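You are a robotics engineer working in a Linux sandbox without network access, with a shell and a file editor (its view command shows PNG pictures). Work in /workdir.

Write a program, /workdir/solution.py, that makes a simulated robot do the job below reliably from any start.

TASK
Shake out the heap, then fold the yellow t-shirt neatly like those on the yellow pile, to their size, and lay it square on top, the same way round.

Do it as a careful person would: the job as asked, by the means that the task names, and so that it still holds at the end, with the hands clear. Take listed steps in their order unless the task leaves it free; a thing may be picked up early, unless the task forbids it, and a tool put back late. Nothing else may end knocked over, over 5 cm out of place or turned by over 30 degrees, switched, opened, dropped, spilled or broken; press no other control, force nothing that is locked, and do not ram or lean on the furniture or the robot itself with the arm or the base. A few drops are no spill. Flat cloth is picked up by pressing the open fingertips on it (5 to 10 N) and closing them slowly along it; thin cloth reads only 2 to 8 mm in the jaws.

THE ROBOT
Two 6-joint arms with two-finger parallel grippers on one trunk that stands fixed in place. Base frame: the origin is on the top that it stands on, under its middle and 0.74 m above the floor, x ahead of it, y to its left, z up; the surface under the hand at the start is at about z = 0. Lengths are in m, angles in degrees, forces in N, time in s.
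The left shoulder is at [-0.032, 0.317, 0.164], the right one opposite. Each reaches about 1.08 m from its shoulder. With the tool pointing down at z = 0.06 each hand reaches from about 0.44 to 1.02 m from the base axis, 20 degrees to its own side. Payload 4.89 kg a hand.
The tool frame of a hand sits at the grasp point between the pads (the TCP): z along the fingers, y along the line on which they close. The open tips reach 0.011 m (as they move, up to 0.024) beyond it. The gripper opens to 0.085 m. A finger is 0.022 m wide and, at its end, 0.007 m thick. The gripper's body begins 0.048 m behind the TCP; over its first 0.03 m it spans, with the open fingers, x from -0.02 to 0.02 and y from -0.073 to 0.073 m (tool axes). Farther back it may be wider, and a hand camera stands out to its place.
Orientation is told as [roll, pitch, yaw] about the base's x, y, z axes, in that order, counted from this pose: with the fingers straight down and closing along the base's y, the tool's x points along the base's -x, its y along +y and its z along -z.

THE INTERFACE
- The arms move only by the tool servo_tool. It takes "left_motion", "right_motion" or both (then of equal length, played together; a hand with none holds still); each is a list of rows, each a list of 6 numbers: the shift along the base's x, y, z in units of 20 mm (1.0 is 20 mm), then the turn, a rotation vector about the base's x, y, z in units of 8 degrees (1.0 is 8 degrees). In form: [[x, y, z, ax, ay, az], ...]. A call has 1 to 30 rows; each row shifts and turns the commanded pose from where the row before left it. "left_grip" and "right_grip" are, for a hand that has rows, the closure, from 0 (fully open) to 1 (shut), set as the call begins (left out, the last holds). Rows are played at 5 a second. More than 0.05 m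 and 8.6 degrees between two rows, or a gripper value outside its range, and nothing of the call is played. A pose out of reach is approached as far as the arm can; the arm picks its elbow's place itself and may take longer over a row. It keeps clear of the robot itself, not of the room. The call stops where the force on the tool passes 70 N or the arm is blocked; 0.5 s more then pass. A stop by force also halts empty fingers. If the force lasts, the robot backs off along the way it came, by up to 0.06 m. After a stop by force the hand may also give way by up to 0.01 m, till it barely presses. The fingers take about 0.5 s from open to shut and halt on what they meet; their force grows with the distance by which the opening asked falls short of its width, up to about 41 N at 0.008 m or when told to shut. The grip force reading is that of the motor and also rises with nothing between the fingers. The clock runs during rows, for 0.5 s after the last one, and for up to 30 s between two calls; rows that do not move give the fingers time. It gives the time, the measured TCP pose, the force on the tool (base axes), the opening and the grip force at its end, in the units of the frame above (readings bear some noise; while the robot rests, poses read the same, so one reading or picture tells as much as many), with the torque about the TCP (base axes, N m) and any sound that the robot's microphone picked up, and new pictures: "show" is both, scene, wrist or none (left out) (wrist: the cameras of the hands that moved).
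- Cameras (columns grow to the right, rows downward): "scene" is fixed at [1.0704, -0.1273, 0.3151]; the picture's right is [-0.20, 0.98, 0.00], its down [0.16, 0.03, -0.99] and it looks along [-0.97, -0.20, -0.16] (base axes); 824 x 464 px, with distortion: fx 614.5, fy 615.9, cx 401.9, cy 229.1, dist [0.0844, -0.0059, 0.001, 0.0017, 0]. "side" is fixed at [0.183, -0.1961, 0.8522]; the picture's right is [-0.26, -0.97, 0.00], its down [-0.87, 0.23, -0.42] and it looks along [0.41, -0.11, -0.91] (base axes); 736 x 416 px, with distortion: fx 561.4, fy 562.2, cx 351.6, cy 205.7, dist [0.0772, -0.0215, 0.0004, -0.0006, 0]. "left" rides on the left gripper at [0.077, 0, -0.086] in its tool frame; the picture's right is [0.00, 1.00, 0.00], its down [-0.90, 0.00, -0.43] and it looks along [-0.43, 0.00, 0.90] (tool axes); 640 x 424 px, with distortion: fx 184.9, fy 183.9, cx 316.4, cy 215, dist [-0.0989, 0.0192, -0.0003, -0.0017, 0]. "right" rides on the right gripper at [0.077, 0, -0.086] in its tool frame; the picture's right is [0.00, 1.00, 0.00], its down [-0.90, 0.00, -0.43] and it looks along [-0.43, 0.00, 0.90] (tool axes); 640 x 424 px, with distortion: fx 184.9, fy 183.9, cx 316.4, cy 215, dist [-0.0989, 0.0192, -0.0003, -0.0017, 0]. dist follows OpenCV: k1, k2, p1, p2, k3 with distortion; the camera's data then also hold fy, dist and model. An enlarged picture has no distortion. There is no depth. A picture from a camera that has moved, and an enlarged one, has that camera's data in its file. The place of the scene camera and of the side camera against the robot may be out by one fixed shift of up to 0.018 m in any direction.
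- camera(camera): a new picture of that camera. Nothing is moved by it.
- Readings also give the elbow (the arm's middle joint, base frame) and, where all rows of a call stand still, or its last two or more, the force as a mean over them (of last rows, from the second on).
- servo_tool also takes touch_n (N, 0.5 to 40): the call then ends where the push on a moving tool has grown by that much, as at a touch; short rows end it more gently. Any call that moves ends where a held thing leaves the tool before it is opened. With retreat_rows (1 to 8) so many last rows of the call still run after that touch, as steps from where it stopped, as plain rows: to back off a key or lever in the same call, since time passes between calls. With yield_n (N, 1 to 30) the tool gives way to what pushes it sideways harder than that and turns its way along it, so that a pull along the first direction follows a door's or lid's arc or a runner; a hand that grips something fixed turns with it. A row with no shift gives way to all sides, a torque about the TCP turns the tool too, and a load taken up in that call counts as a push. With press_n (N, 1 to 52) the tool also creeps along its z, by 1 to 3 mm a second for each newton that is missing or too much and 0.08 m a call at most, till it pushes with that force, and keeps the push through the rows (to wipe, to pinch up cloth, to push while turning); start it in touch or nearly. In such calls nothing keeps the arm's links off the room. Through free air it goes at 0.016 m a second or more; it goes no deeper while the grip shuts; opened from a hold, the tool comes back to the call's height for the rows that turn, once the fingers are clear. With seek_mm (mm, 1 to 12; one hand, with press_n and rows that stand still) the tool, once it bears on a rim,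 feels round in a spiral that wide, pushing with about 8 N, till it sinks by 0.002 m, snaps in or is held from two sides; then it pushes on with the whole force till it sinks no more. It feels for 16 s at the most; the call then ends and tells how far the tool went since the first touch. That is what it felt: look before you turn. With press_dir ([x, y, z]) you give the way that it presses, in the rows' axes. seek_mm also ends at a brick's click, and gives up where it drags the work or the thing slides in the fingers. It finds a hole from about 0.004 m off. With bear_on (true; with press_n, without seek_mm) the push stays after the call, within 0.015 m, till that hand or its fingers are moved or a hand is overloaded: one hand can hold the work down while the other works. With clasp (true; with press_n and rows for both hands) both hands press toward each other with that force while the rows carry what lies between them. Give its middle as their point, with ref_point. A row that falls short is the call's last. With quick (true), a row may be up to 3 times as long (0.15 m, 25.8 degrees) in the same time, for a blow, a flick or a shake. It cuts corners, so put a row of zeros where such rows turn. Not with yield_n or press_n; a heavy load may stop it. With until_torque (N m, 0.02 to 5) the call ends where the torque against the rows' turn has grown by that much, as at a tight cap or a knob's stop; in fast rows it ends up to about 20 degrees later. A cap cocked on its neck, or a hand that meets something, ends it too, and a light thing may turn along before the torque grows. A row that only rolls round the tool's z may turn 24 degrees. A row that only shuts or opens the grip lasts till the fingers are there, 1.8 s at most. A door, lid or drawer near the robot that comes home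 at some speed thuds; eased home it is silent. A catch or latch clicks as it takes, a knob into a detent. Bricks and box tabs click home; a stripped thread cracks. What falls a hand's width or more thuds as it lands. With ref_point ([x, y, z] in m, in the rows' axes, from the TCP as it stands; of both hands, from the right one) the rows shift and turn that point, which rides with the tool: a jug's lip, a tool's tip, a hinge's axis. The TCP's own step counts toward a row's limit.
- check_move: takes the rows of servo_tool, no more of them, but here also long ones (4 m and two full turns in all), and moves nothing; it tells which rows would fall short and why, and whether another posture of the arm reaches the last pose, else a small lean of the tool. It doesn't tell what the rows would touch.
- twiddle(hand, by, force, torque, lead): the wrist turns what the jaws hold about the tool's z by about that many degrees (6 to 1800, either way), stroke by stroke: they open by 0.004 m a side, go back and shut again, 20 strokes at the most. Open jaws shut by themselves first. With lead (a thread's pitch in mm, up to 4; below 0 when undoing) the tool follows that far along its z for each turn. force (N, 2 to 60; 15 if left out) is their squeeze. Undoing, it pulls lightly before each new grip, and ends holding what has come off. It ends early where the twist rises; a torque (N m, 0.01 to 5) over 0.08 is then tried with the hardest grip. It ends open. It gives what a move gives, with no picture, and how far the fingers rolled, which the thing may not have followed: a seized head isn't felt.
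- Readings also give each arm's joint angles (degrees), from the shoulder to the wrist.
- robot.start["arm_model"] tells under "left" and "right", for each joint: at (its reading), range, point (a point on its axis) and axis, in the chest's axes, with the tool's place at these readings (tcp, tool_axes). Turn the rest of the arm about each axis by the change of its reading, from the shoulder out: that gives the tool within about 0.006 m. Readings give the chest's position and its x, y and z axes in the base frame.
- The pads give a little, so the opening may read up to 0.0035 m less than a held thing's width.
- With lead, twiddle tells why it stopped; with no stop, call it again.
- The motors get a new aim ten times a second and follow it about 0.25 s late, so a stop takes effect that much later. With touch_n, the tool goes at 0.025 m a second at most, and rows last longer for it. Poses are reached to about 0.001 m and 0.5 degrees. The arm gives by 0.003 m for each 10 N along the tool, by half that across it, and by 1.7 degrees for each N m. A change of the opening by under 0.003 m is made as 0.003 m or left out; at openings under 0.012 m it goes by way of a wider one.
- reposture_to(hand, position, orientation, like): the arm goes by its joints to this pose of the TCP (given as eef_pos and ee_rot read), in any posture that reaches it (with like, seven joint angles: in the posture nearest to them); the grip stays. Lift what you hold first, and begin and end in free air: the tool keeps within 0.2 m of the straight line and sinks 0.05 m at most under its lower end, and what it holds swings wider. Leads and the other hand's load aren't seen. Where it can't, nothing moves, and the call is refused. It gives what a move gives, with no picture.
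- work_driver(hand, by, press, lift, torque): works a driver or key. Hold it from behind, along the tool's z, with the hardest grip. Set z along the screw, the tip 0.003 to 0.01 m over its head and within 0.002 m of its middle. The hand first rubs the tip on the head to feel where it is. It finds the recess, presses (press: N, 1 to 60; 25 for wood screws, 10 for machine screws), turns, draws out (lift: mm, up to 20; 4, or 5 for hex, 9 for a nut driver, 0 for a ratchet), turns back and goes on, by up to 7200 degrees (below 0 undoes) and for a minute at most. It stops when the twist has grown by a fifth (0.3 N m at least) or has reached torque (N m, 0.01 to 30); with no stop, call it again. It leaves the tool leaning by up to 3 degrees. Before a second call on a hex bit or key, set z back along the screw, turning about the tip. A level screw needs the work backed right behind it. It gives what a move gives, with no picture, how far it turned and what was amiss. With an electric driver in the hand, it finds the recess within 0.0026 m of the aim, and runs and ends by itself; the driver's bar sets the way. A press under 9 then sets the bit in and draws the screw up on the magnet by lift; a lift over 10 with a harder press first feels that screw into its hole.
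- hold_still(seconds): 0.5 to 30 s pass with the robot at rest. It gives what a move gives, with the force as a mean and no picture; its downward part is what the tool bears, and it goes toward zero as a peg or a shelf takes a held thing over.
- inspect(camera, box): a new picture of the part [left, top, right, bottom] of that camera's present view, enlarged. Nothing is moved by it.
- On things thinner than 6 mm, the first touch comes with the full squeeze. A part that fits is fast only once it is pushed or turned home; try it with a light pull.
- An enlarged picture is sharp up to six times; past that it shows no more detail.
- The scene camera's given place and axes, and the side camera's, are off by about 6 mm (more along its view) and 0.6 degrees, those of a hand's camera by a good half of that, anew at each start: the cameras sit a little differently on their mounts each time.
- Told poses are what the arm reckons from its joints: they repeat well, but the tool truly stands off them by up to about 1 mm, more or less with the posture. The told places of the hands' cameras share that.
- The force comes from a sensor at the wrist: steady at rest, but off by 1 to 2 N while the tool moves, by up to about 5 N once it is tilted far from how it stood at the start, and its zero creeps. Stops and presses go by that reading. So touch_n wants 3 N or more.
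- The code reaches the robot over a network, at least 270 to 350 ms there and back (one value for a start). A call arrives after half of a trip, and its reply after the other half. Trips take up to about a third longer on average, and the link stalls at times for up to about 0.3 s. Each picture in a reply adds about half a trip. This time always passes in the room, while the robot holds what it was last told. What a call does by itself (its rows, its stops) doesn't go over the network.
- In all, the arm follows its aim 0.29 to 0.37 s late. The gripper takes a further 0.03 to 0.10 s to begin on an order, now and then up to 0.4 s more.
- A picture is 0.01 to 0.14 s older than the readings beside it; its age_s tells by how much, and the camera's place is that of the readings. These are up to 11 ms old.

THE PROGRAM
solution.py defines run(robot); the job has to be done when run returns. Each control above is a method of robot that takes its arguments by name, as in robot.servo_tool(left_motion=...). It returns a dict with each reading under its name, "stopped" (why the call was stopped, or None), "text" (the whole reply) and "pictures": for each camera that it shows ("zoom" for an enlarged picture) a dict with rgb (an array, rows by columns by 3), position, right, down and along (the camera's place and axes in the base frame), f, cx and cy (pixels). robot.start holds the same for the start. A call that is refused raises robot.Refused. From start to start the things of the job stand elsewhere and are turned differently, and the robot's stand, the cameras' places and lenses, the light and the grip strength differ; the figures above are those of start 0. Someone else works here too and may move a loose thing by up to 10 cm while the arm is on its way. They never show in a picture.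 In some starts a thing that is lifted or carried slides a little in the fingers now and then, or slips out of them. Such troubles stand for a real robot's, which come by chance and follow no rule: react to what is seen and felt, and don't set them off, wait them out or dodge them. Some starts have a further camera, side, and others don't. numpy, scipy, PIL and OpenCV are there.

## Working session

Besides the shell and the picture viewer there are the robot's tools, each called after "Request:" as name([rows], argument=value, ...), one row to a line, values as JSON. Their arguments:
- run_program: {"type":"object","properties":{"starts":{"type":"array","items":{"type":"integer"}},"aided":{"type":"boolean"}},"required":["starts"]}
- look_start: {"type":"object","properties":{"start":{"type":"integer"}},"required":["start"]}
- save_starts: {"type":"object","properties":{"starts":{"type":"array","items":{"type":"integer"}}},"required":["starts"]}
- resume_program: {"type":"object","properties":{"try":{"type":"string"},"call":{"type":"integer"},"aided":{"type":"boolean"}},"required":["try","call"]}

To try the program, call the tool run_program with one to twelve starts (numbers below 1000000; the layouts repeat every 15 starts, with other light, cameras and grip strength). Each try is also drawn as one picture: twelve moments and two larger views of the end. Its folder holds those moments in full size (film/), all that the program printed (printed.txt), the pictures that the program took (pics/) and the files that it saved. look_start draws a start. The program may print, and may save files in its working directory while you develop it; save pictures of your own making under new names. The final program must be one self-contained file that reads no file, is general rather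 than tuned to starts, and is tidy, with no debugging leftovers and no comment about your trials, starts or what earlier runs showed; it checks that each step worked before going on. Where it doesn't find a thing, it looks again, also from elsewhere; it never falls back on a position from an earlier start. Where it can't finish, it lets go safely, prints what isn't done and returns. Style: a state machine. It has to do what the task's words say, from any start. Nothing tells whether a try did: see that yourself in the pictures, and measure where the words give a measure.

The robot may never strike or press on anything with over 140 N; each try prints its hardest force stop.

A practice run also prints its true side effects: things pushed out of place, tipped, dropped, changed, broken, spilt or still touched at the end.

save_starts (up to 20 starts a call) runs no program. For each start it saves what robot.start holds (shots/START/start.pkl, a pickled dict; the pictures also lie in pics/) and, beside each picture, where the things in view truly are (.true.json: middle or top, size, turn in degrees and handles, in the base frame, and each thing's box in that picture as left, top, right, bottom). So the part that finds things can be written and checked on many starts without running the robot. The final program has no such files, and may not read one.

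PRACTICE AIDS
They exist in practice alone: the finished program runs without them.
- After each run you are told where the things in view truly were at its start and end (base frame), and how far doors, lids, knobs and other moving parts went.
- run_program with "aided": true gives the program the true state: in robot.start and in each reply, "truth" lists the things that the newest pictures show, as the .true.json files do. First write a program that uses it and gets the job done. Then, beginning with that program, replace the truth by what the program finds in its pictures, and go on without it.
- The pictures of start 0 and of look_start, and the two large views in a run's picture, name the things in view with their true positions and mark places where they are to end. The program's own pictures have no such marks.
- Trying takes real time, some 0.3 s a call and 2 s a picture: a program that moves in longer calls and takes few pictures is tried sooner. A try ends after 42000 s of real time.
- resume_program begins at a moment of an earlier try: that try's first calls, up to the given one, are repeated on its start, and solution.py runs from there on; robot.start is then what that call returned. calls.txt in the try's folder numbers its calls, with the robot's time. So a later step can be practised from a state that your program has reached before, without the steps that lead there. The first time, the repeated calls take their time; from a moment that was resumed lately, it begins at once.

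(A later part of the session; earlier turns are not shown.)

View /workdir/view/m0.png

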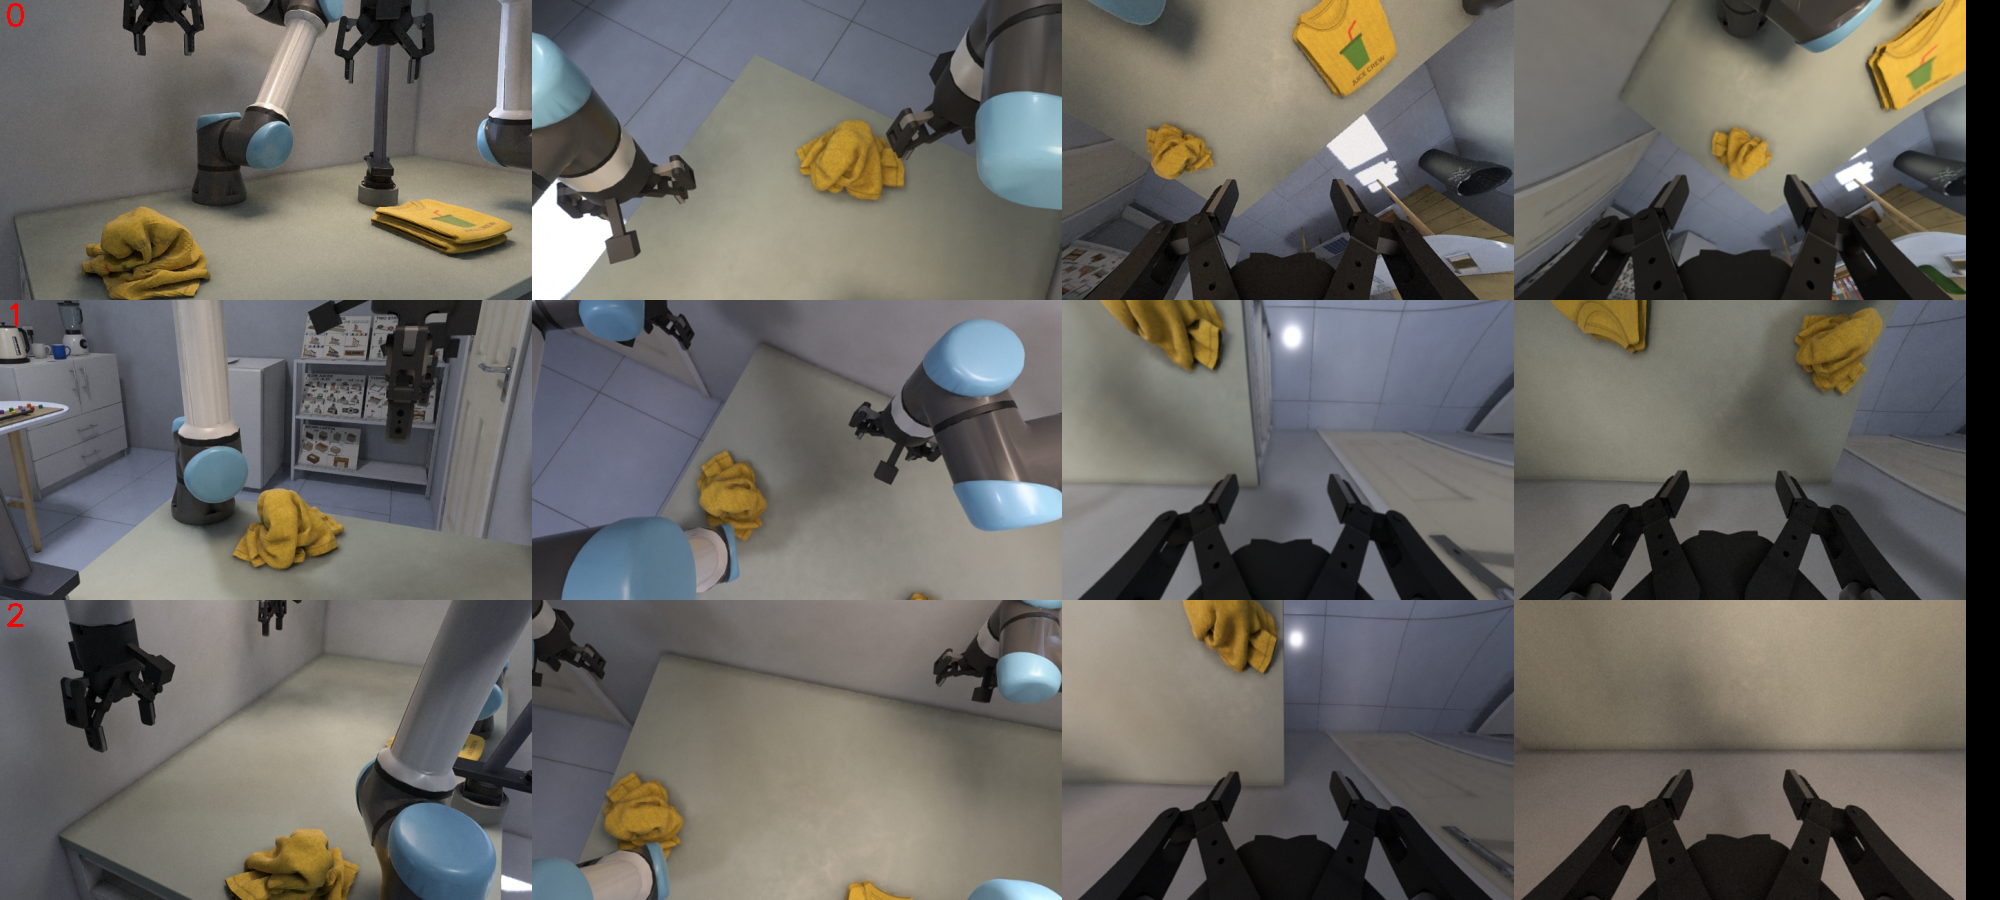

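View /workdir/view/m1.png

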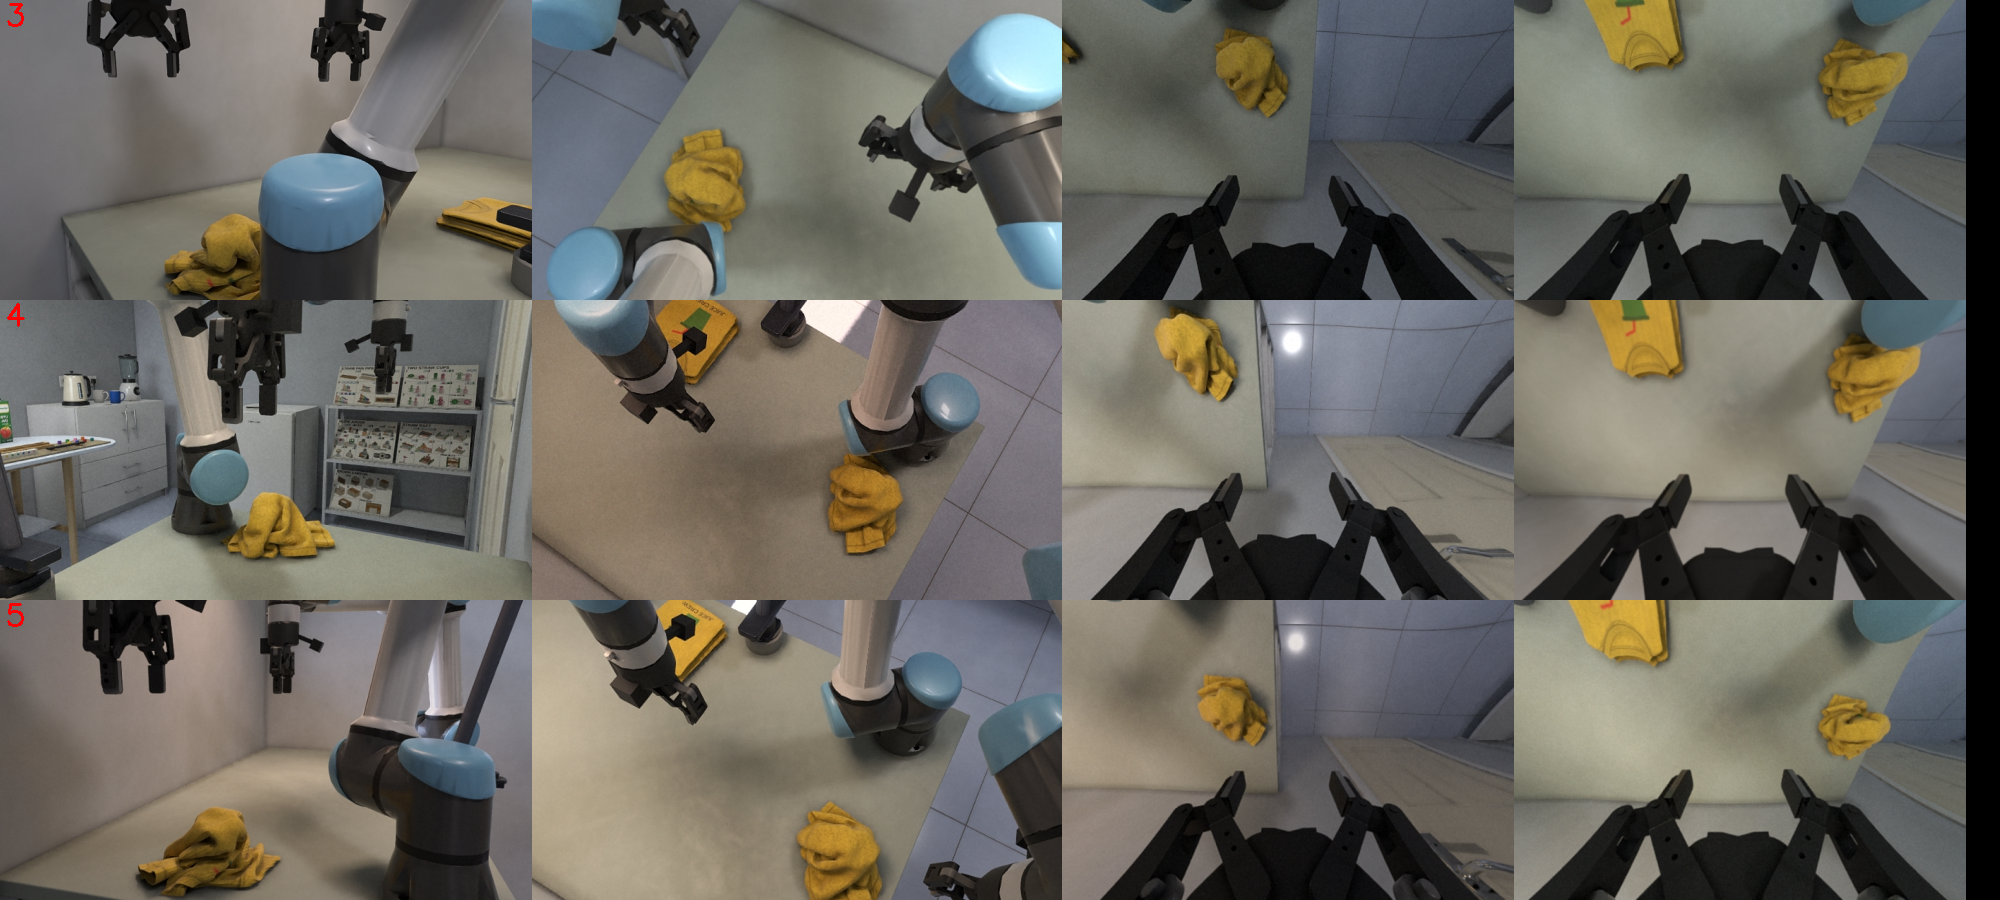

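View /workdir/view/m2.png

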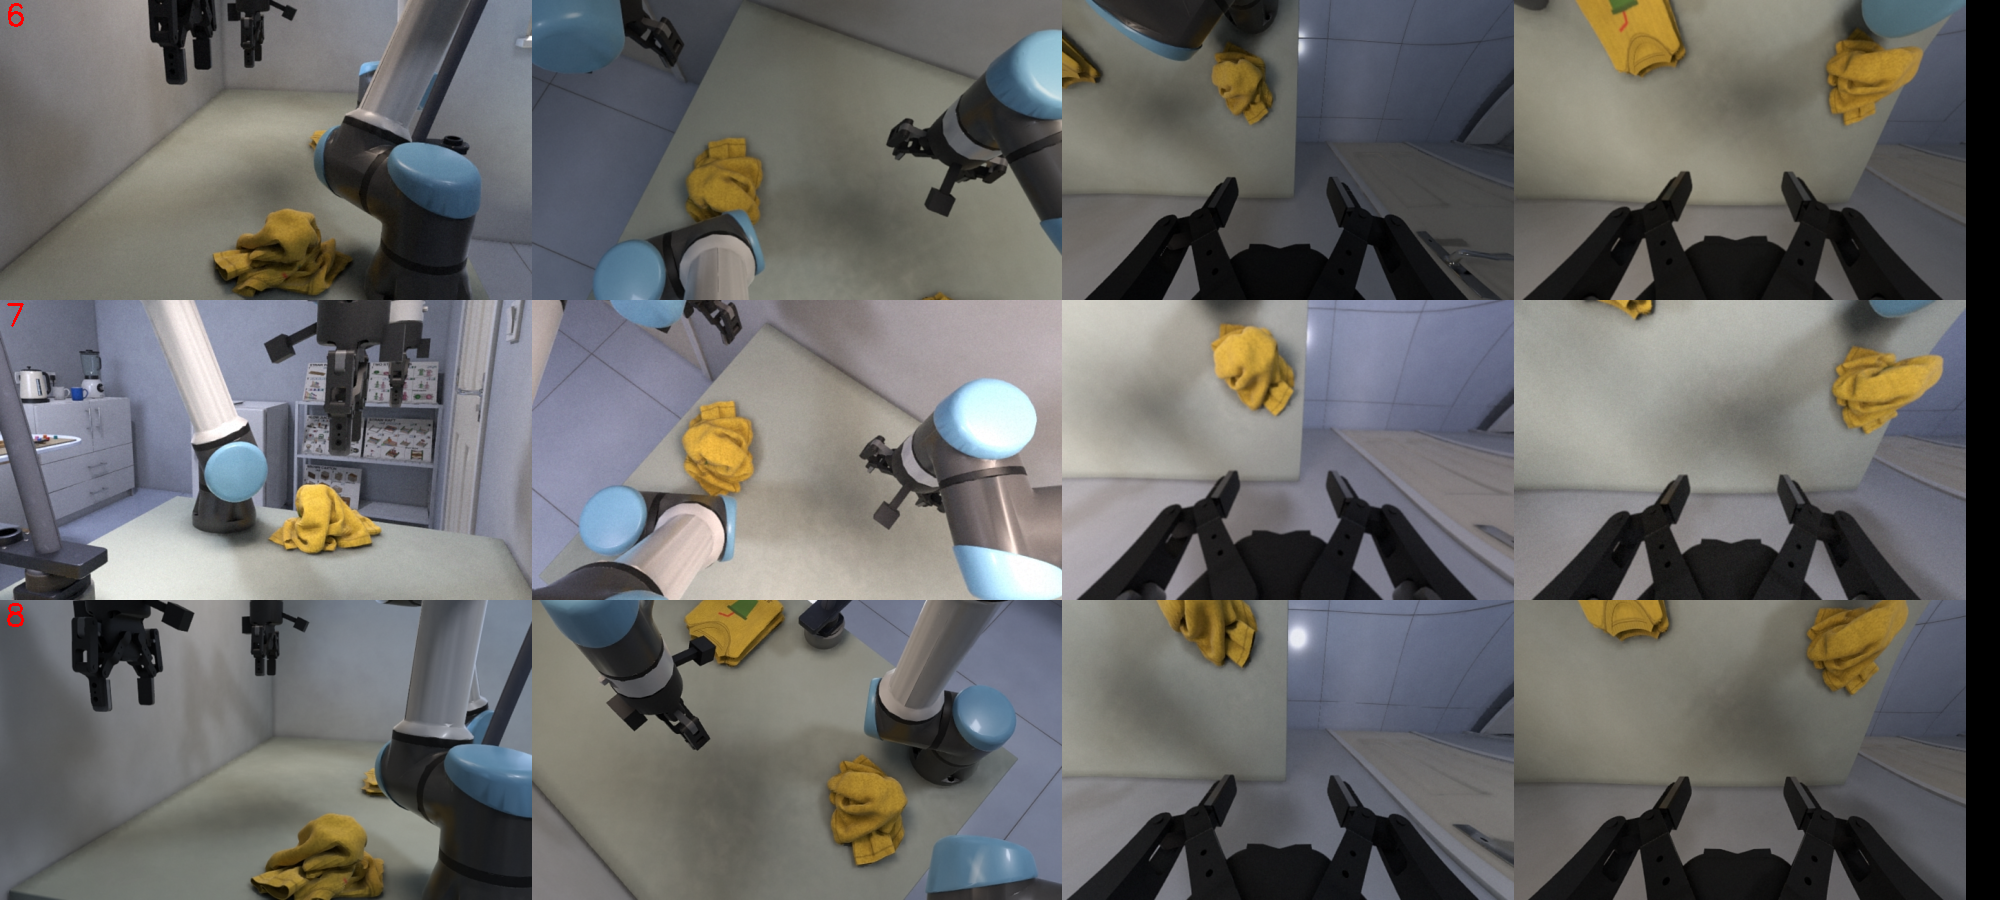

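View /workdir/view/m3.png

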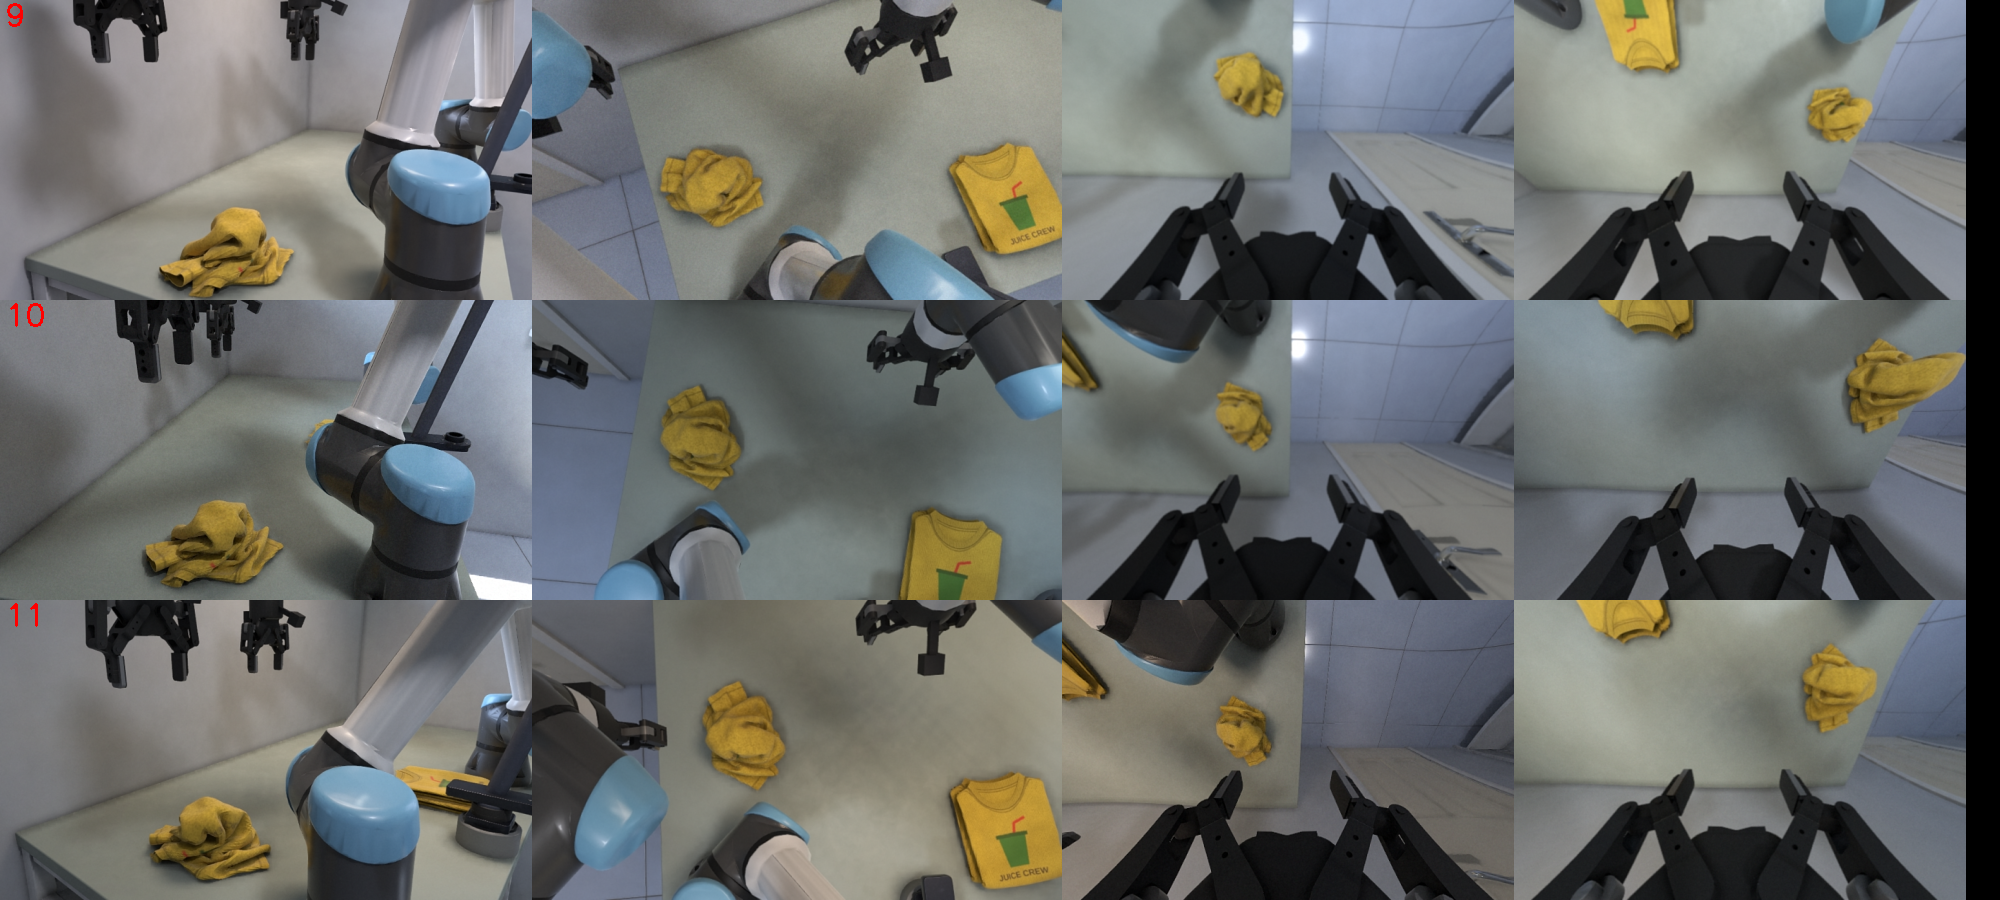

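View /workdir/view/m4.png

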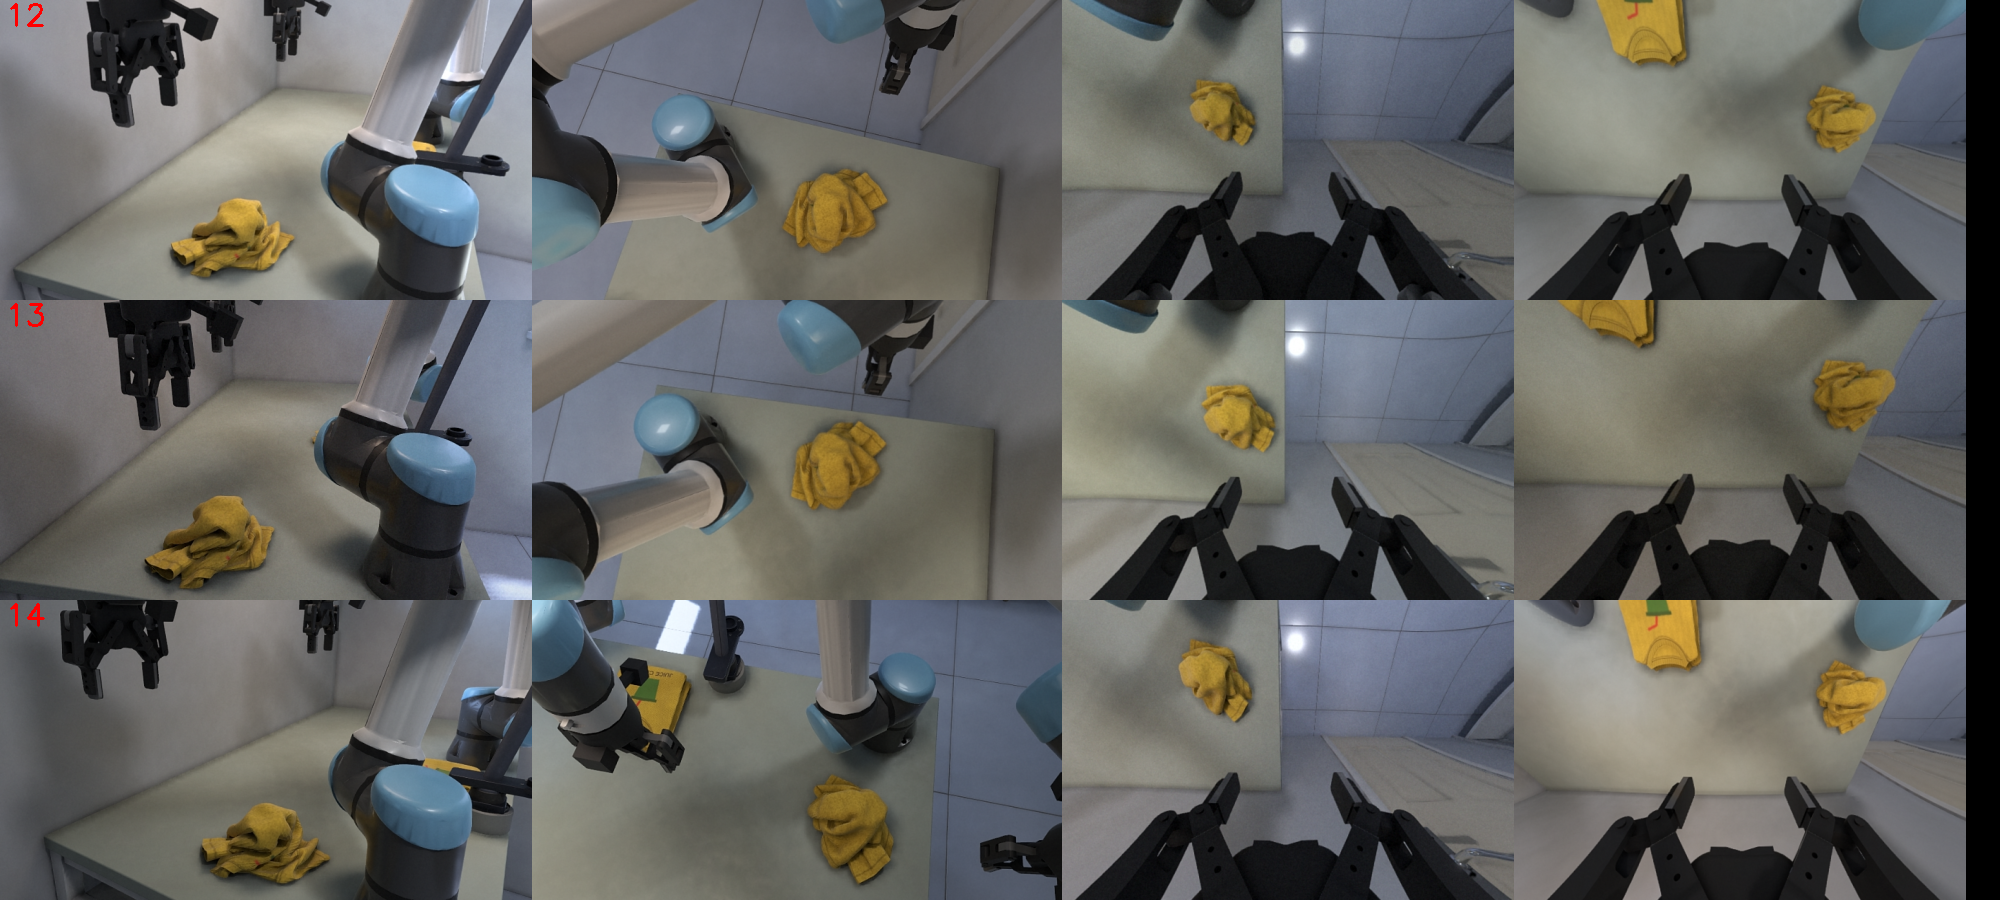

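Request:
save_starts(starts=[15,16,17,18,30,31,45,46,60,100,101,102,1000,1001,1005,50001,50002,777777,999990,999999])

```text
shots/15: start.pkl, pics/000_scene.true.json, pics/000_right.true.json, pics/000_left.true.json, pics/000_side.true.json
shots/16: start.pkl, pics/000_scene.true.json, pics/000_right.true.json, pics/000_left.true.json, pics/000_side.true.json
shots/17: start.pkl, pics/000_scene.true.json, pics/000_right.true.json, pics/000_left.true.json, pics/000_side.true.json
shots/18: start.pkl, pics/000_scene.true.json, pics/000_right.true.json, pics/000_left.true.json, pics/000_side.true.json
shots/30: start.pkl, pics/000_scene.true.json, pics/000_right.true.json, pics/000_left.true.json, pics/000_side.true.json
shots/31: start.pkl, pics/000_scene.true.json, pics/000_right.true.json, pics/000_left.true.json, pics/000_side.true.json
shots/45: start.pkl, pics/000_scene.true.json, pics/000_right.true.json, pics/000_left.true.json, pics/000_side.true.json
shots/46: start.pkl, pics/000_scene.true.json, pics/000_right.true.json, pics/000_left.true.json, pics/000_side.true.json
shots/60: start.pkl, pics/000_scene.true.json, pics/000_right.true.json, pics/000_left.true.json, pics/000_side.true.json
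shots/100: start.pkl, pics/000_scene.true.json, pics/000_right.true.json, pics/000_left.true.json, pics/000_side.true.json
shots/101: start.pkl, pics/000_scene.true.json, pics/000_right.true.json, pics/000_left.true.json, pics/000_side.true.json
shots/102: start.pkl, pics/000_scene.true.json, pics/000_right.true.json, pics/000_left.true.json, pics/000_side.true.json
shots/1000: start.pkl, pics/000_scene.true.json, pics/000_right.true.json, pics/000_left.true.json, pics/000_side.true.json
shots/1001: start.pkl, pics/000_scene.true.json, pics/000_right.true.json, pics/000_left.true.json, pics/000_side.true.json
shots/1005: start.pkl, pics/000_scene.true.json, pics/000_right.true.json, pics/000_left.true.json, pics/000_side.true.json
shots/50001: start.pkl, pics/000_scene.true.json, pics/000_right.true.json, pics/000_left.true.json, pics/000_side.true.json
shots/50002: start.pkl, pics/000_scene.true.json, pics/000_right.true.json, pics/000_left.true.json, pics/000_side.true.json
shots/777777: start.pkl, pics/000_scene.true.json, pics/000_right.true.json, pics/000_left.true.json, pics/000_side.true.json
shots/999990: start.pkl, pics/000_scene.true.json, pics/000_right.true.json, pics/000_left.true.json, pics/000_side.true.json
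shots/999999: start.pkl, pics/000_scene.true.json, pics/000_right.true.json, pics/000_left.true.json, pics/000_side.true.json
```

```bash
cd /workdir; cat > tools/geo.py <<'E'
import numpy as np,cv2,pickle,json
from PIL import Image
def project(p,P):
    P=np.asarray(P,float); d=P-np.asarray(p['position'])
    z=d@np.asarray(p['along']); zz=np.where(z>1e-3,z,1e-3)
    x=d@np.asarray(p['right'])/zz; y=d@np.asarray(p['down'])/zz
    ok=z>1e-3
    r2=x*x+y*y
    if 'dist' in p and p['dist'] is not None:
        k1,k2,p1,p2,k3=p['dist']
        ok&=r2<9
        s=1+k1*r2+k2*r2*r2+k3*r2**3
        x,y=x*s+2*p1*x*y+p2*(r2+2*x*x),y*s+p1*(r2+2*y*y)+2*p2*x*y
    u=p['f']*x+p['cx']; v=p.get('fy',p['f'])*y+p['cy']
    return np.stack([np.where(ok,u,-1e4),np.where(ok,v,-1e4)],-1)
def ortho(p,x0=-0.3,x1=1.0,y0=-1.0,y1=0.8,res=0.002,z=0):
    # image up = +x, image left = +y
    xs=np.arange(x1,x0,-res); ys=np.arange(y1,y0,-res)
    X,Y=np.meshgrid(xs,ys,indexing='ij')
    uv=project(p,np.stack([X,Y,np.full_like(X,z)],-1)).astype(np.float32)
    return cv2.remap(p['rgb'],uv[...,0],uv[...,1],cv2.INTER_LINEAR)
def grid(im,x0=-0.3,x1=1.0,y0=-1.0,y1=0.8,res=0.002,step=0.1):
    im=im.copy()
    for x in np.arange(np.ceil(x0/step)*step,x1+1e-6,step):
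        r=int(round((x1-x)/res)); ov=im.copy(); cv2.line(ov,(0,r),(im.shape[1],r),(0,255,255),1); im=cv2.addWeighted(ov,.3,im,.7,0); cv2.putText(im,f'{x:.1f}',(0,r),0,.4,(255,0,0))
    for y in np.arange(np.ceil(y0/step)*step,y1+1e-6,step):
        c=int(round((y1-y)/res)); ov=im.copy(); cv2.line(ov,(c,0),(c,im.shape[0]),(0,255,255),1); im=cv2.addWeighted(ov,.3,im,.7,0); cv2.putText(im,f'{y:.1f}',(c,12),0,.4,(255,0,0))
    return im
def loadpic(path):
    p=json.load(open(path[:-4]+'.json')); p['rgb']=np.array(Image.open(path).convert('RGB')); return p
E
python3 -c "
import sys;sys.path.insert(0,'tools')
from geo import *
ims=[]
for i,c in [(0,'left'),(0,'right'),(9,'right'),(9,'scene')]:
    s=pickle.load(open(f'shots/{i}/start.pkl','rb'))
    ims.append(grid(ortho(s['pictures'][c])))
Image.fromarray(np.vstack([np.hstack(ims[:2]),np.hstack(ims[2:])])).save('view/o.png')
"
```

```text
(no output)
```

View /workdir/view/o.png

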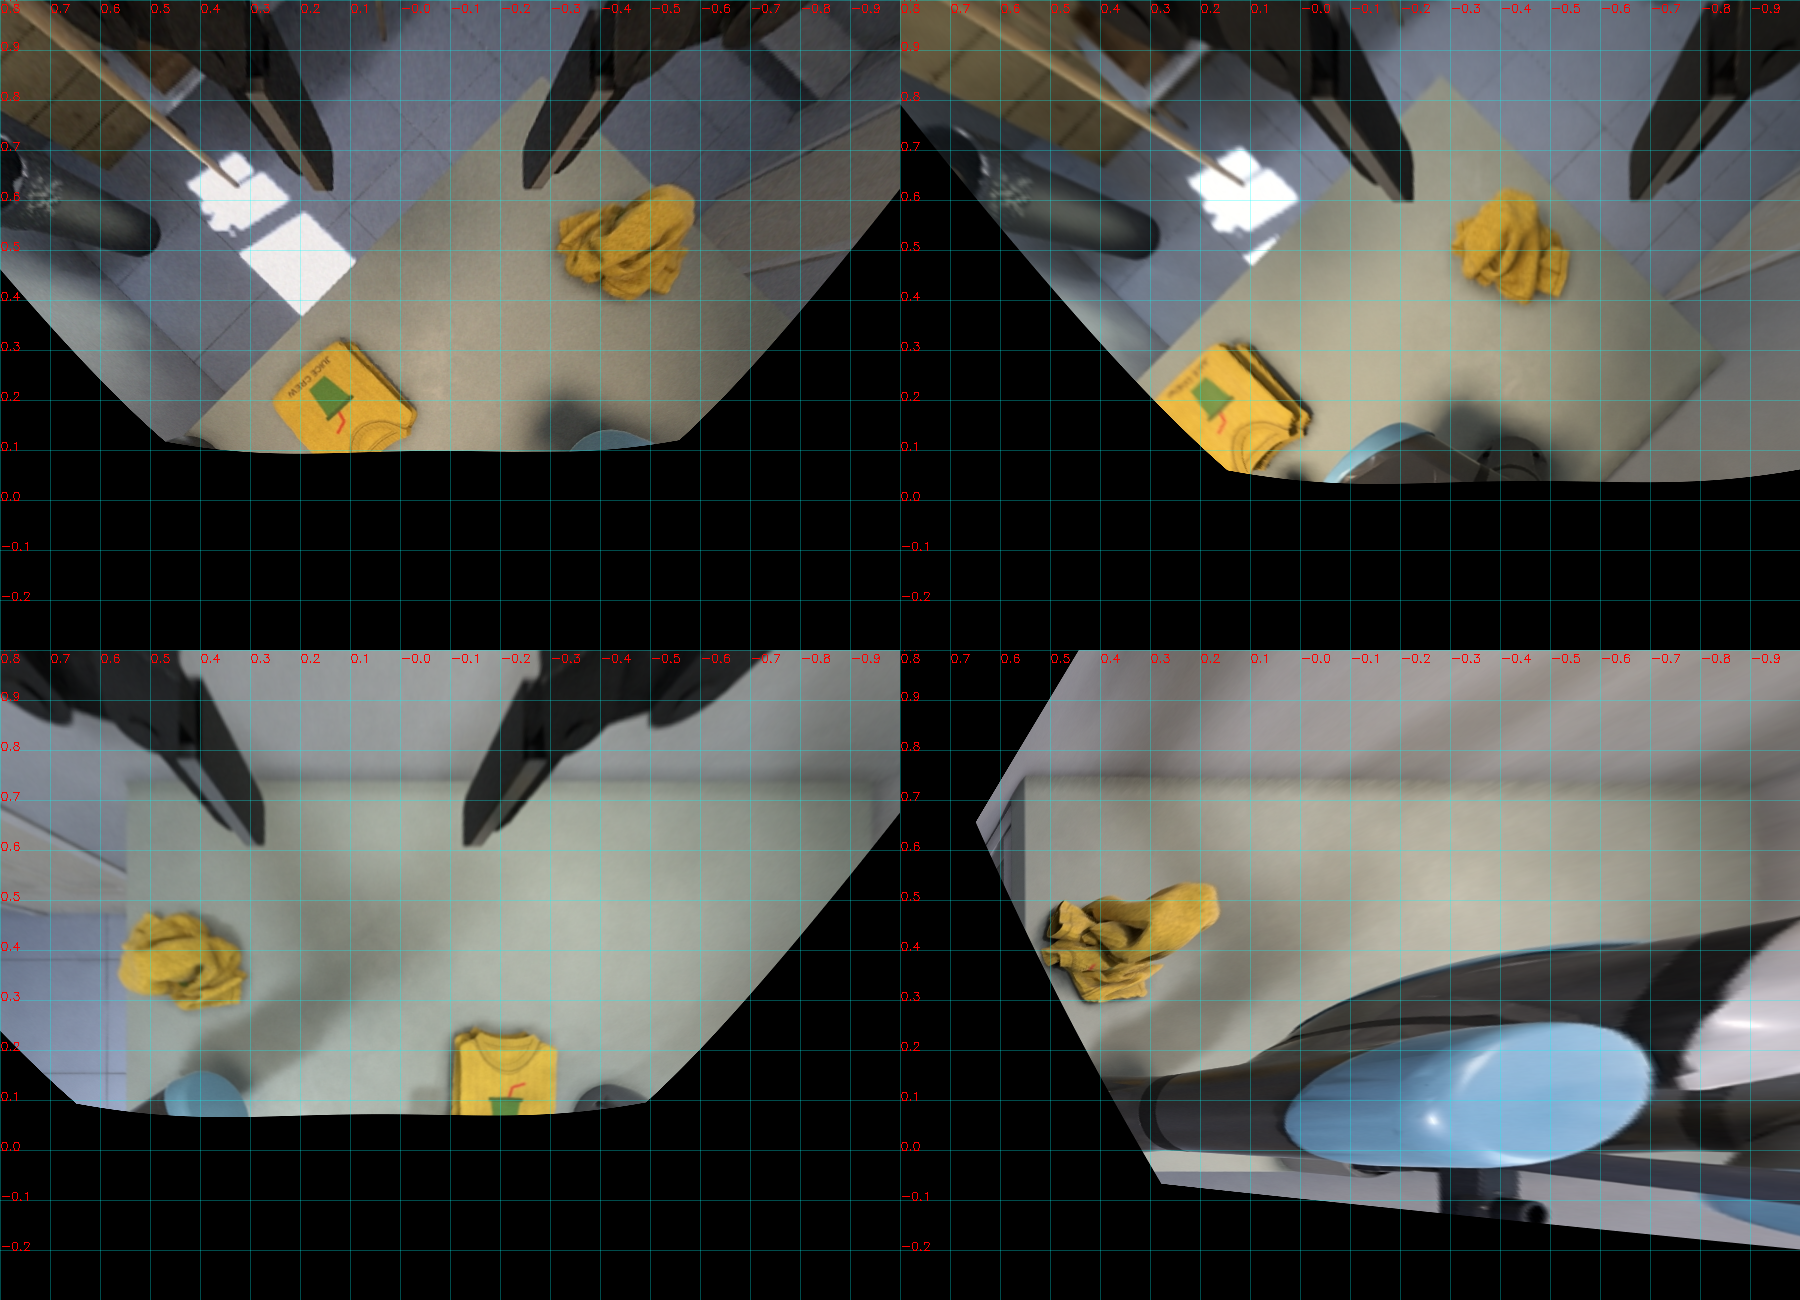

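```bash
cd /workdir; python3 -c "
import json,glob,pickle,numpy as np
for i in [0,15,30,45,60,1005,999990,1,16,31,46,2,17,3,18,100,101,102,1000,1001,50001,50002,777777,999999]:
    seen={}
    for f in sorted(glob.glob(f'shots/{i}/pics/*.true.json')):
        d=json.load(open(f))
        for t in d['things']:
            seen[(t['name'],tuple(t['centre']))]=t
    s=pickle.load(open(f'shots/{i}/start.pkl','rb'))
    print(i,i%15,s['left_eef_pos'],s['right_eef_pos'],[ (c,p['position'].tolist(),p['f']) for c,p in s['pictures'].items() if c in('scene','side')],list(seen)[:2])
"; cat shots/9/pics/000_right.true.json; cat shots/9/pics/000_side.true.json
```

```text
0 0 [0.3867, -0.0498, 0.3216] [0.3525, -0.4365, 0.3694] [('scene', [1.0704, -0.1273, 0.3151], 614.5), ('side', [0.183, -0.1961, 0.8522], 561.4)] [('yellow t-shirt', (0.493, -0.418, 0.032)), ('folded yellow t-shirt', (0.188, 0.1, 0.031))]
15 0 [0.562, -0.0115, 0.3377] [0.4529, -0.6414, 0.2789] [('scene', [1.2196, -0.3903, 0.4975], 614.5), ('side', [0.8785, -0.4255, 1.2613], 561.4)] [('yellow t-shirt', (0.493, -0.418, 0.032))]
30 0 [0.4736, -0.0471, 0.2941] [0.434, -0.4792, 0.2994] [('scene', [1.0176, 0.0346, 0.4701], 614.5), ('side', [0.204, -0.1901, 0.8387], 561.4)] [('yellow t-shirt', (0.493, -0.418, 0.032)), ('folded yellow t-shirt', (0.188, 0.1, 0.031))]
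45 0 [0.5624, -0.0069, 0.3487] [0.3857, -0.5566, 0.3184] [('scene', [1.0881, -0.6561, 0.416], 614.5), ('side', [0.351, -0.1107, 0.925], 561.4)] [('yellow t-shirt', (0.493, -0.418, 0.032))]
60 0 [0.5629, 0.0011, 0.3429] [0.4464, -0.6353, 0.3504] [('scene', [1.2581, -0.1654, 0.3371], 614.5), ('side', [0.2227, -0.2684, 0.9327], 561.4)] [('yellow t-shirt', (0.493, -0.418, 0.032)), ('light switch rocker', (0.399, -0.944, 0.453))]
1005 0 [0.4672, -0.0894, 0.266] [0.452, -0.5146, 0.3212] [('scene', [1.1114, -0.2514, 0.3423], 614.5), ('side', [0.3737, -0.3141, 0.8695], 561.4)] [('yellow t-shirt', (0.493, -0.418, 0.032)), ('folded yellow t-shirt', (0.188, 0.1, 0.031))]
999990 0 [0.3883, -0.0306, 0.3448] [0.4643, -0.5773, 0.2865] [('scene', [0.9283, -0.7603, 0.4897], 614.5), ('side', [0.6782, -0.3164, 0.8974], 561.4)] [('yellow t-shirt', (0.493, -0.418, 0.032)), ('folded yellow t-shirt', (0.188, 0.1, 0.031))]
1 1 [0.5169, 0.5892, 0.2691] [0.4673, 0.082, 0.3409] [('scene', [0.4536, -0.3493, 0.4625], 614.5), ('side', [0.2242, 0.1733, 0.9181], 459.0)] [('yellow t-shirt', (0.282, 0.352, 0.032))]
16 1 [0.3919, 0.6056, 0.3292] [0.4735, 0.0273, 0.2779] [('scene', [0.4144, -0.405, 0.4288], 614.5), ('side', [0.5978, 0.2643, 0.9139], 561.4)] [('yellow t-shirt', (0.282, 0.352, 0.032)), ('light switch rocker', (0.736, 0.65, 0.453))]
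31 1 [0.4702, 0.4951, 0.2871] [0.3846, 0.0555, 0.3523] [('scene', [0.0169, 0.8755, 0.4127], 614.5), ('side', [-0.0034, 0.0061, 1.1729], 561.4)] [('yellow t-shirt', (0.282, 0.352, 0.032))]
46 1 [0.4316, 0.4871, 0.3665] [0.4744, 0.0069, 0.2667] [('scene', [0.1243, 0.9225, 0.415], 614.5), ('side', [0.1561, 0.1195, 0.911], 556.0)] [('yellow t-shirt', (0.282, 0.352, 0.032))]
2 2 [0.4874, 0.5018, 0.3039] [0.6533, -0.2818, 0.272] [('scene', [0.068, 0.8479, 0.563], 606.6), ('side', [0.1407, -0.0063, 1.0455], 561.4)] [('yellow t-shirt', (0.26, 0.381, 0.032))]
17 2 [0.4441, 0.496, 0.2626] [0.6538, -0.282, 0.2718] [('scene', [0.5727, 0.9223, 0.5187], 614.5), ('side', [0.3301, 0.2345, 1.0806], 371.5)] [('yellow t-shirt', (0.26, 0.381, 0.032))]
3 3 [0.4012, 0.4698, 0.3236] [0.3845, 0.0557, 0.313] [('scene', [-0.2226, 0.7011, 0.3292], 614.5), ('side', [0.1672, 0.1419, 0.8722], 561.4)] [('yellow t-shirt', (0.276, 0.382, 0.032)), ('folded yellow t-shirt', (0.135, -0.177, 0.031))]
18 3 [0.422, 0.5898, 0.2688] [0.4665, 0.0869, 0.2912] [('scene', [0.1227, 1.0163, 0.3725], 614.5), ('side', [0.17, 0.5472, 0.8859], 561.4)] [('yellow t-shirt', (0.276, 0.382, 0.032))]
100 10 [0.5101, 0.5393, 0.3255] [0.3869, 0.0255, 0.3574] [('scene', [0.1952, 0.9923, 0.4188], 614.5), ('side', [0.1995, 0.0926, 0.9242], 526.9)] [('yellow t-shirt', (0.375, 0.391, 0.032))]
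101 11 [0.3597, 0.5201, 0.3016] [0.383, 0.0634, 0.2802] [('scene', [0.1344, 0.9535, 0.3308], 614.5), ('side', [0.2159, 0.2665, 0.8923], 561.4)] [('yellow t-shirt', (0.379, 0.36, 0.032)), ('folded yellow t-shirt', (0.143, -0.185, 0.031))]
102 12 [0.4052, 0.5309, 0.2845] [0.3864, 0.0431, 0.3482] [('scene', [-0.0897, 0.8902, 0.3426], 614.5), ('side', [0.5734, 0.2493, 0.8719], 561.4)] [('yellow t-shirt', (0.386, 0.359, 0.032))]
1000 10 [0.3584, 0.4852, 0.3354] [0.4735, 0.038, 0.2798] [('scene', [-0.0333, 1.1926, 0.5498], 614.5), ('side', [0.1278, 0.0825, 0.8599], 561.4)] [('yellow t-shirt', (0.375, 0.391, 0.032))]
1001 11 [0.4414, 0.5193, 0.3176] [0.385, 0.0502, 0.3111] [('scene', [0.0957, 0.9469, 0.3877], 614.5), ('side', [0.1589, 0.3232, 0.909], 561.4)] [('yellow t-shirt', (0.379, 0.36, 0.032)), ('folded yellow t-shirt', (0.143, -0.185, 0.031))]
50001 6 [0.5087, 0.5294, 0.3491] [0.4728, 0.0425, 0.2722] [('scene', [0.2088, 0.9943, 0.4173], 614.5), ('side', [0.2788, 0.2636, 0.9555], 496.5)] [('yellow t-shirt', (0.268, 0.384, 0.032))]
50002 7 [0.3477, 0.499, 0.3439] [0.3879, 0.0248, 0.3476] [('scene', [0.0848, 0.9687, 0.3306], 614.5), ('side', [0.1387, 0.2705, 0.9346], 561.4)] [('yellow t-shirt', (0.292, 0.421, 0.032))]
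777777 12 [0.5386, 0.5702, 0.2741] [0.3885, 0.0155, 0.3374] [('scene', [0.5704, 1.0, 0.4067], 614.5), ('side', [0.1632, 0.0628, 0.9117], 548.0)] [('yellow t-shirt', (0.386, 0.359, 0.032))]
999999 9 [0.4307, 0.5124, 0.3286] [0.4736, 0.0051, 0.2866] [('scene', [0.0625, 0.9164, 0.3881], 614.5), ('side', [0.1427, 0.3468, 0.9099], 561.4)] [('yellow t-shirt', (0.374, 0.414, 0.032))]
{"time_s": 0.0, "things": [{"name": "yellow t-shirt", "centre": [0.374, 0.415, 0.032], "corners": [[0.297, 0.32, 0.003], [0.352, 0.304, 0.004], [0.475, 0.492, 0.008], [0.391, 0.522, 0.002]], "top_z": 0.111, "own_corners": [[0.399, 0.339, 0.001], [0.373, 0.407, 0.001], [0.456, 0.488, 0.001], [0.314, 0.341, 0.001]], "lies_open": 0.21, "neck": [0.374, 0.502, 0.005], "box": [413, 120, 509, 201]}]}{"time_s": 0.0, "things": [{"name": "yellow t-shirt", "centre": [0.374, 0.415, 0.032], "corners": [[0.297, 0.32, 0.003], [0.352, 0.304, 0.004], [0.475, 0.492, 0.008], [0.391, 0.522, 0.002]], "top_z": 0.111, "own_corners": [[0.399, 0.339, 0.001], [0.373, 0.407, 0.001], [0.456, 0.488, 0.001], [0.314, 0.341, 0.001]], "lies_open": 0.21, "neck": [0.374, 0.502, 0.005], "box": [178, 206, 321, 315]}]}
```

Request:
look_start(start=9)

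```text
clock: 0.0
left_eef_pos: [0.4718, 0.5297, 0.3669]
left_ee_rot: [0.0, 0.0, 0.0]
left_force: [0.0, 0.0, 0.0]
left_moment: [0.0, 0.0, 0.0]
left_grip_width: 0.0853
left_finger_force: 0.0
left_joint angles: [-33.2, -11.7, 0.0, 97.5, 85.8, 90.0, -33.2]
left_elbow: [-0.0089, 0.367, 0.58]
right_eef_pos: [0.3821, 0.0688, 0.3658]
right_ee_rot: [0.1, 0.0, 0.1]
right_force: [0.0, 0.0, 0.0]
right_moment: [0.0, 0.0, 0.0]
right_grip_width: 0.0853
right_finger_force: 0.0
right_joint angles: [43.3, 10.6, 0.0, 75.6, 86.3, 89.9, 43.3]
right_elbow: [0.1122, -0.3612, 0.582]
chest position: [0.0001, 0.0001, 0.164]
chest axes: [[1.0, 0.0004, 0.0], [-0.0004, 1.0, 0.0], [0.0, 0.0, 1.0]]
pictures: runs/003_start9/pics/000_scene.png, runs/003_start9/pics/000_right.png, runs/003_start9/pics/000_left.png, runs/003_start9/pics/000_side.png
```

```bash
cd /workdir; mkdir -p src; cat > src/base0.py <<'E'
import time, math
import numpy as np, cv2
from scipy.spatial.transform import Rotation as Rot
R0=np.diag([-1.,1.,-1.])
def rot(roll=0,pitch=0,yaw=0): return Rot.from_euler('xyz',[roll,pitch,yaw],degrees=True).as_matrix()@R0
class Bot:
    def __init__(s,robot):
        s.r=robot; s.last=robot.start; s.t0=time.time()
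    def pos(s,h): return np.array(s.last[h+'_eef_pos'])
    def R(s,h): return rot(*s.last[h+'_ee_rot'])
    def call(s,name,**k):
        t=time.time()
        o=getattr(s.r,name)(**k)
        if 'left_eef_pos' in o: s.last=o
        L=s.last
        print(f"[{name}] clk={L['clock']} real={time.time()-t:.1f} stop={o.get('stopped')} L={L['left_eef_pos']} {L['left_ee_rot']} w={L['left_grip_width']} F={L['left_force']} R={L['right_eef_pos']} {L['right_ee_rot']} w={L['right_grip_width']} F={L['right_force']}",flush=True)
        return o
    def move(s,step=0.04,turn=8.0,grip={},**k):
        tg={h:k.pop(h) for h in('left','right') if h in k}
        n=1;d={}
        for h,(p,R) in tg.items():
            dp=np.zeros(3) if p is None else np.array(p,float)-s.pos(h)
            dr=np.zeros(3) if R is None else Rot.from_matrix(R@s.R(h).T).as_rotvec(degrees=True)
            d[h]=(dp,dr); n=max(n,math.ceil(np.linalg.norm(dp)/step),math.ceil(np.linalg.norm(dr)/turn))
        left=n
        while left>0:
            m=min(30,left); left-=m
            a=dict(k)
            if left>0: a.pop('show',None)
            for h,(dp,dr) in d.items():
                a[h+'_motion']=[list(map(float,np.r_[dp/n/0.02,dr/n/8]))]*m
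                if h in grip: a[h+'_grip']=grip[h]
            o=s.call('servo_tool',**a)
            if o['stopped']: break
        return o
    def grip(s,h,g,n=1,**k):
        return s.call('servo_tool',**{h+'_motion':[[0]*6]*n,h+'_grip':g},**k)
    def cam(s,c): return s.call('camera',camera=c)['pictures'][c]
E
cat > src/e1.py <<'E'
def run(robot):
    b=Bot(robot)
    c=[t for t in robot.start['truth'] if t['name']=='yellow t-shirt'][0]['centre']
    b.move(left=([c[0],c[1],0.25],rot()),right=([0.35,-0.15,0.35],rot()))
    b.cam('left')
    o=b.call('inspect',camera='left',box=[220,120,420,300]); print({k:(v.shape if k=='rgb' else v) for k,v in o['pictures']['zoom'].items()})
    b.move(left=([c[0],c[1],0.06],rot()))
    o=b.grip('left',1.0); print(o['text'])
    b.move(left=([c[0],c[1],0.35],rot()))
    b.move(left=([0.4,0.2,0.62],rot()),right=([0.4,-0.2,0.3],rot(0,0,90)@np.eye(3)))
    b.move(right=([0.4,-0.2,0.3],rot(0,-50,90)))
    o=b.call('hold_still',seconds=1); print(o['text'],o['truth'] if 'truth' in o else None)
    b.cam('right'); b.cam('scene')
    o=b.cam('side')
E
cat src/base0.py src/e1.py > solution.py
```

```text
(no output)
```

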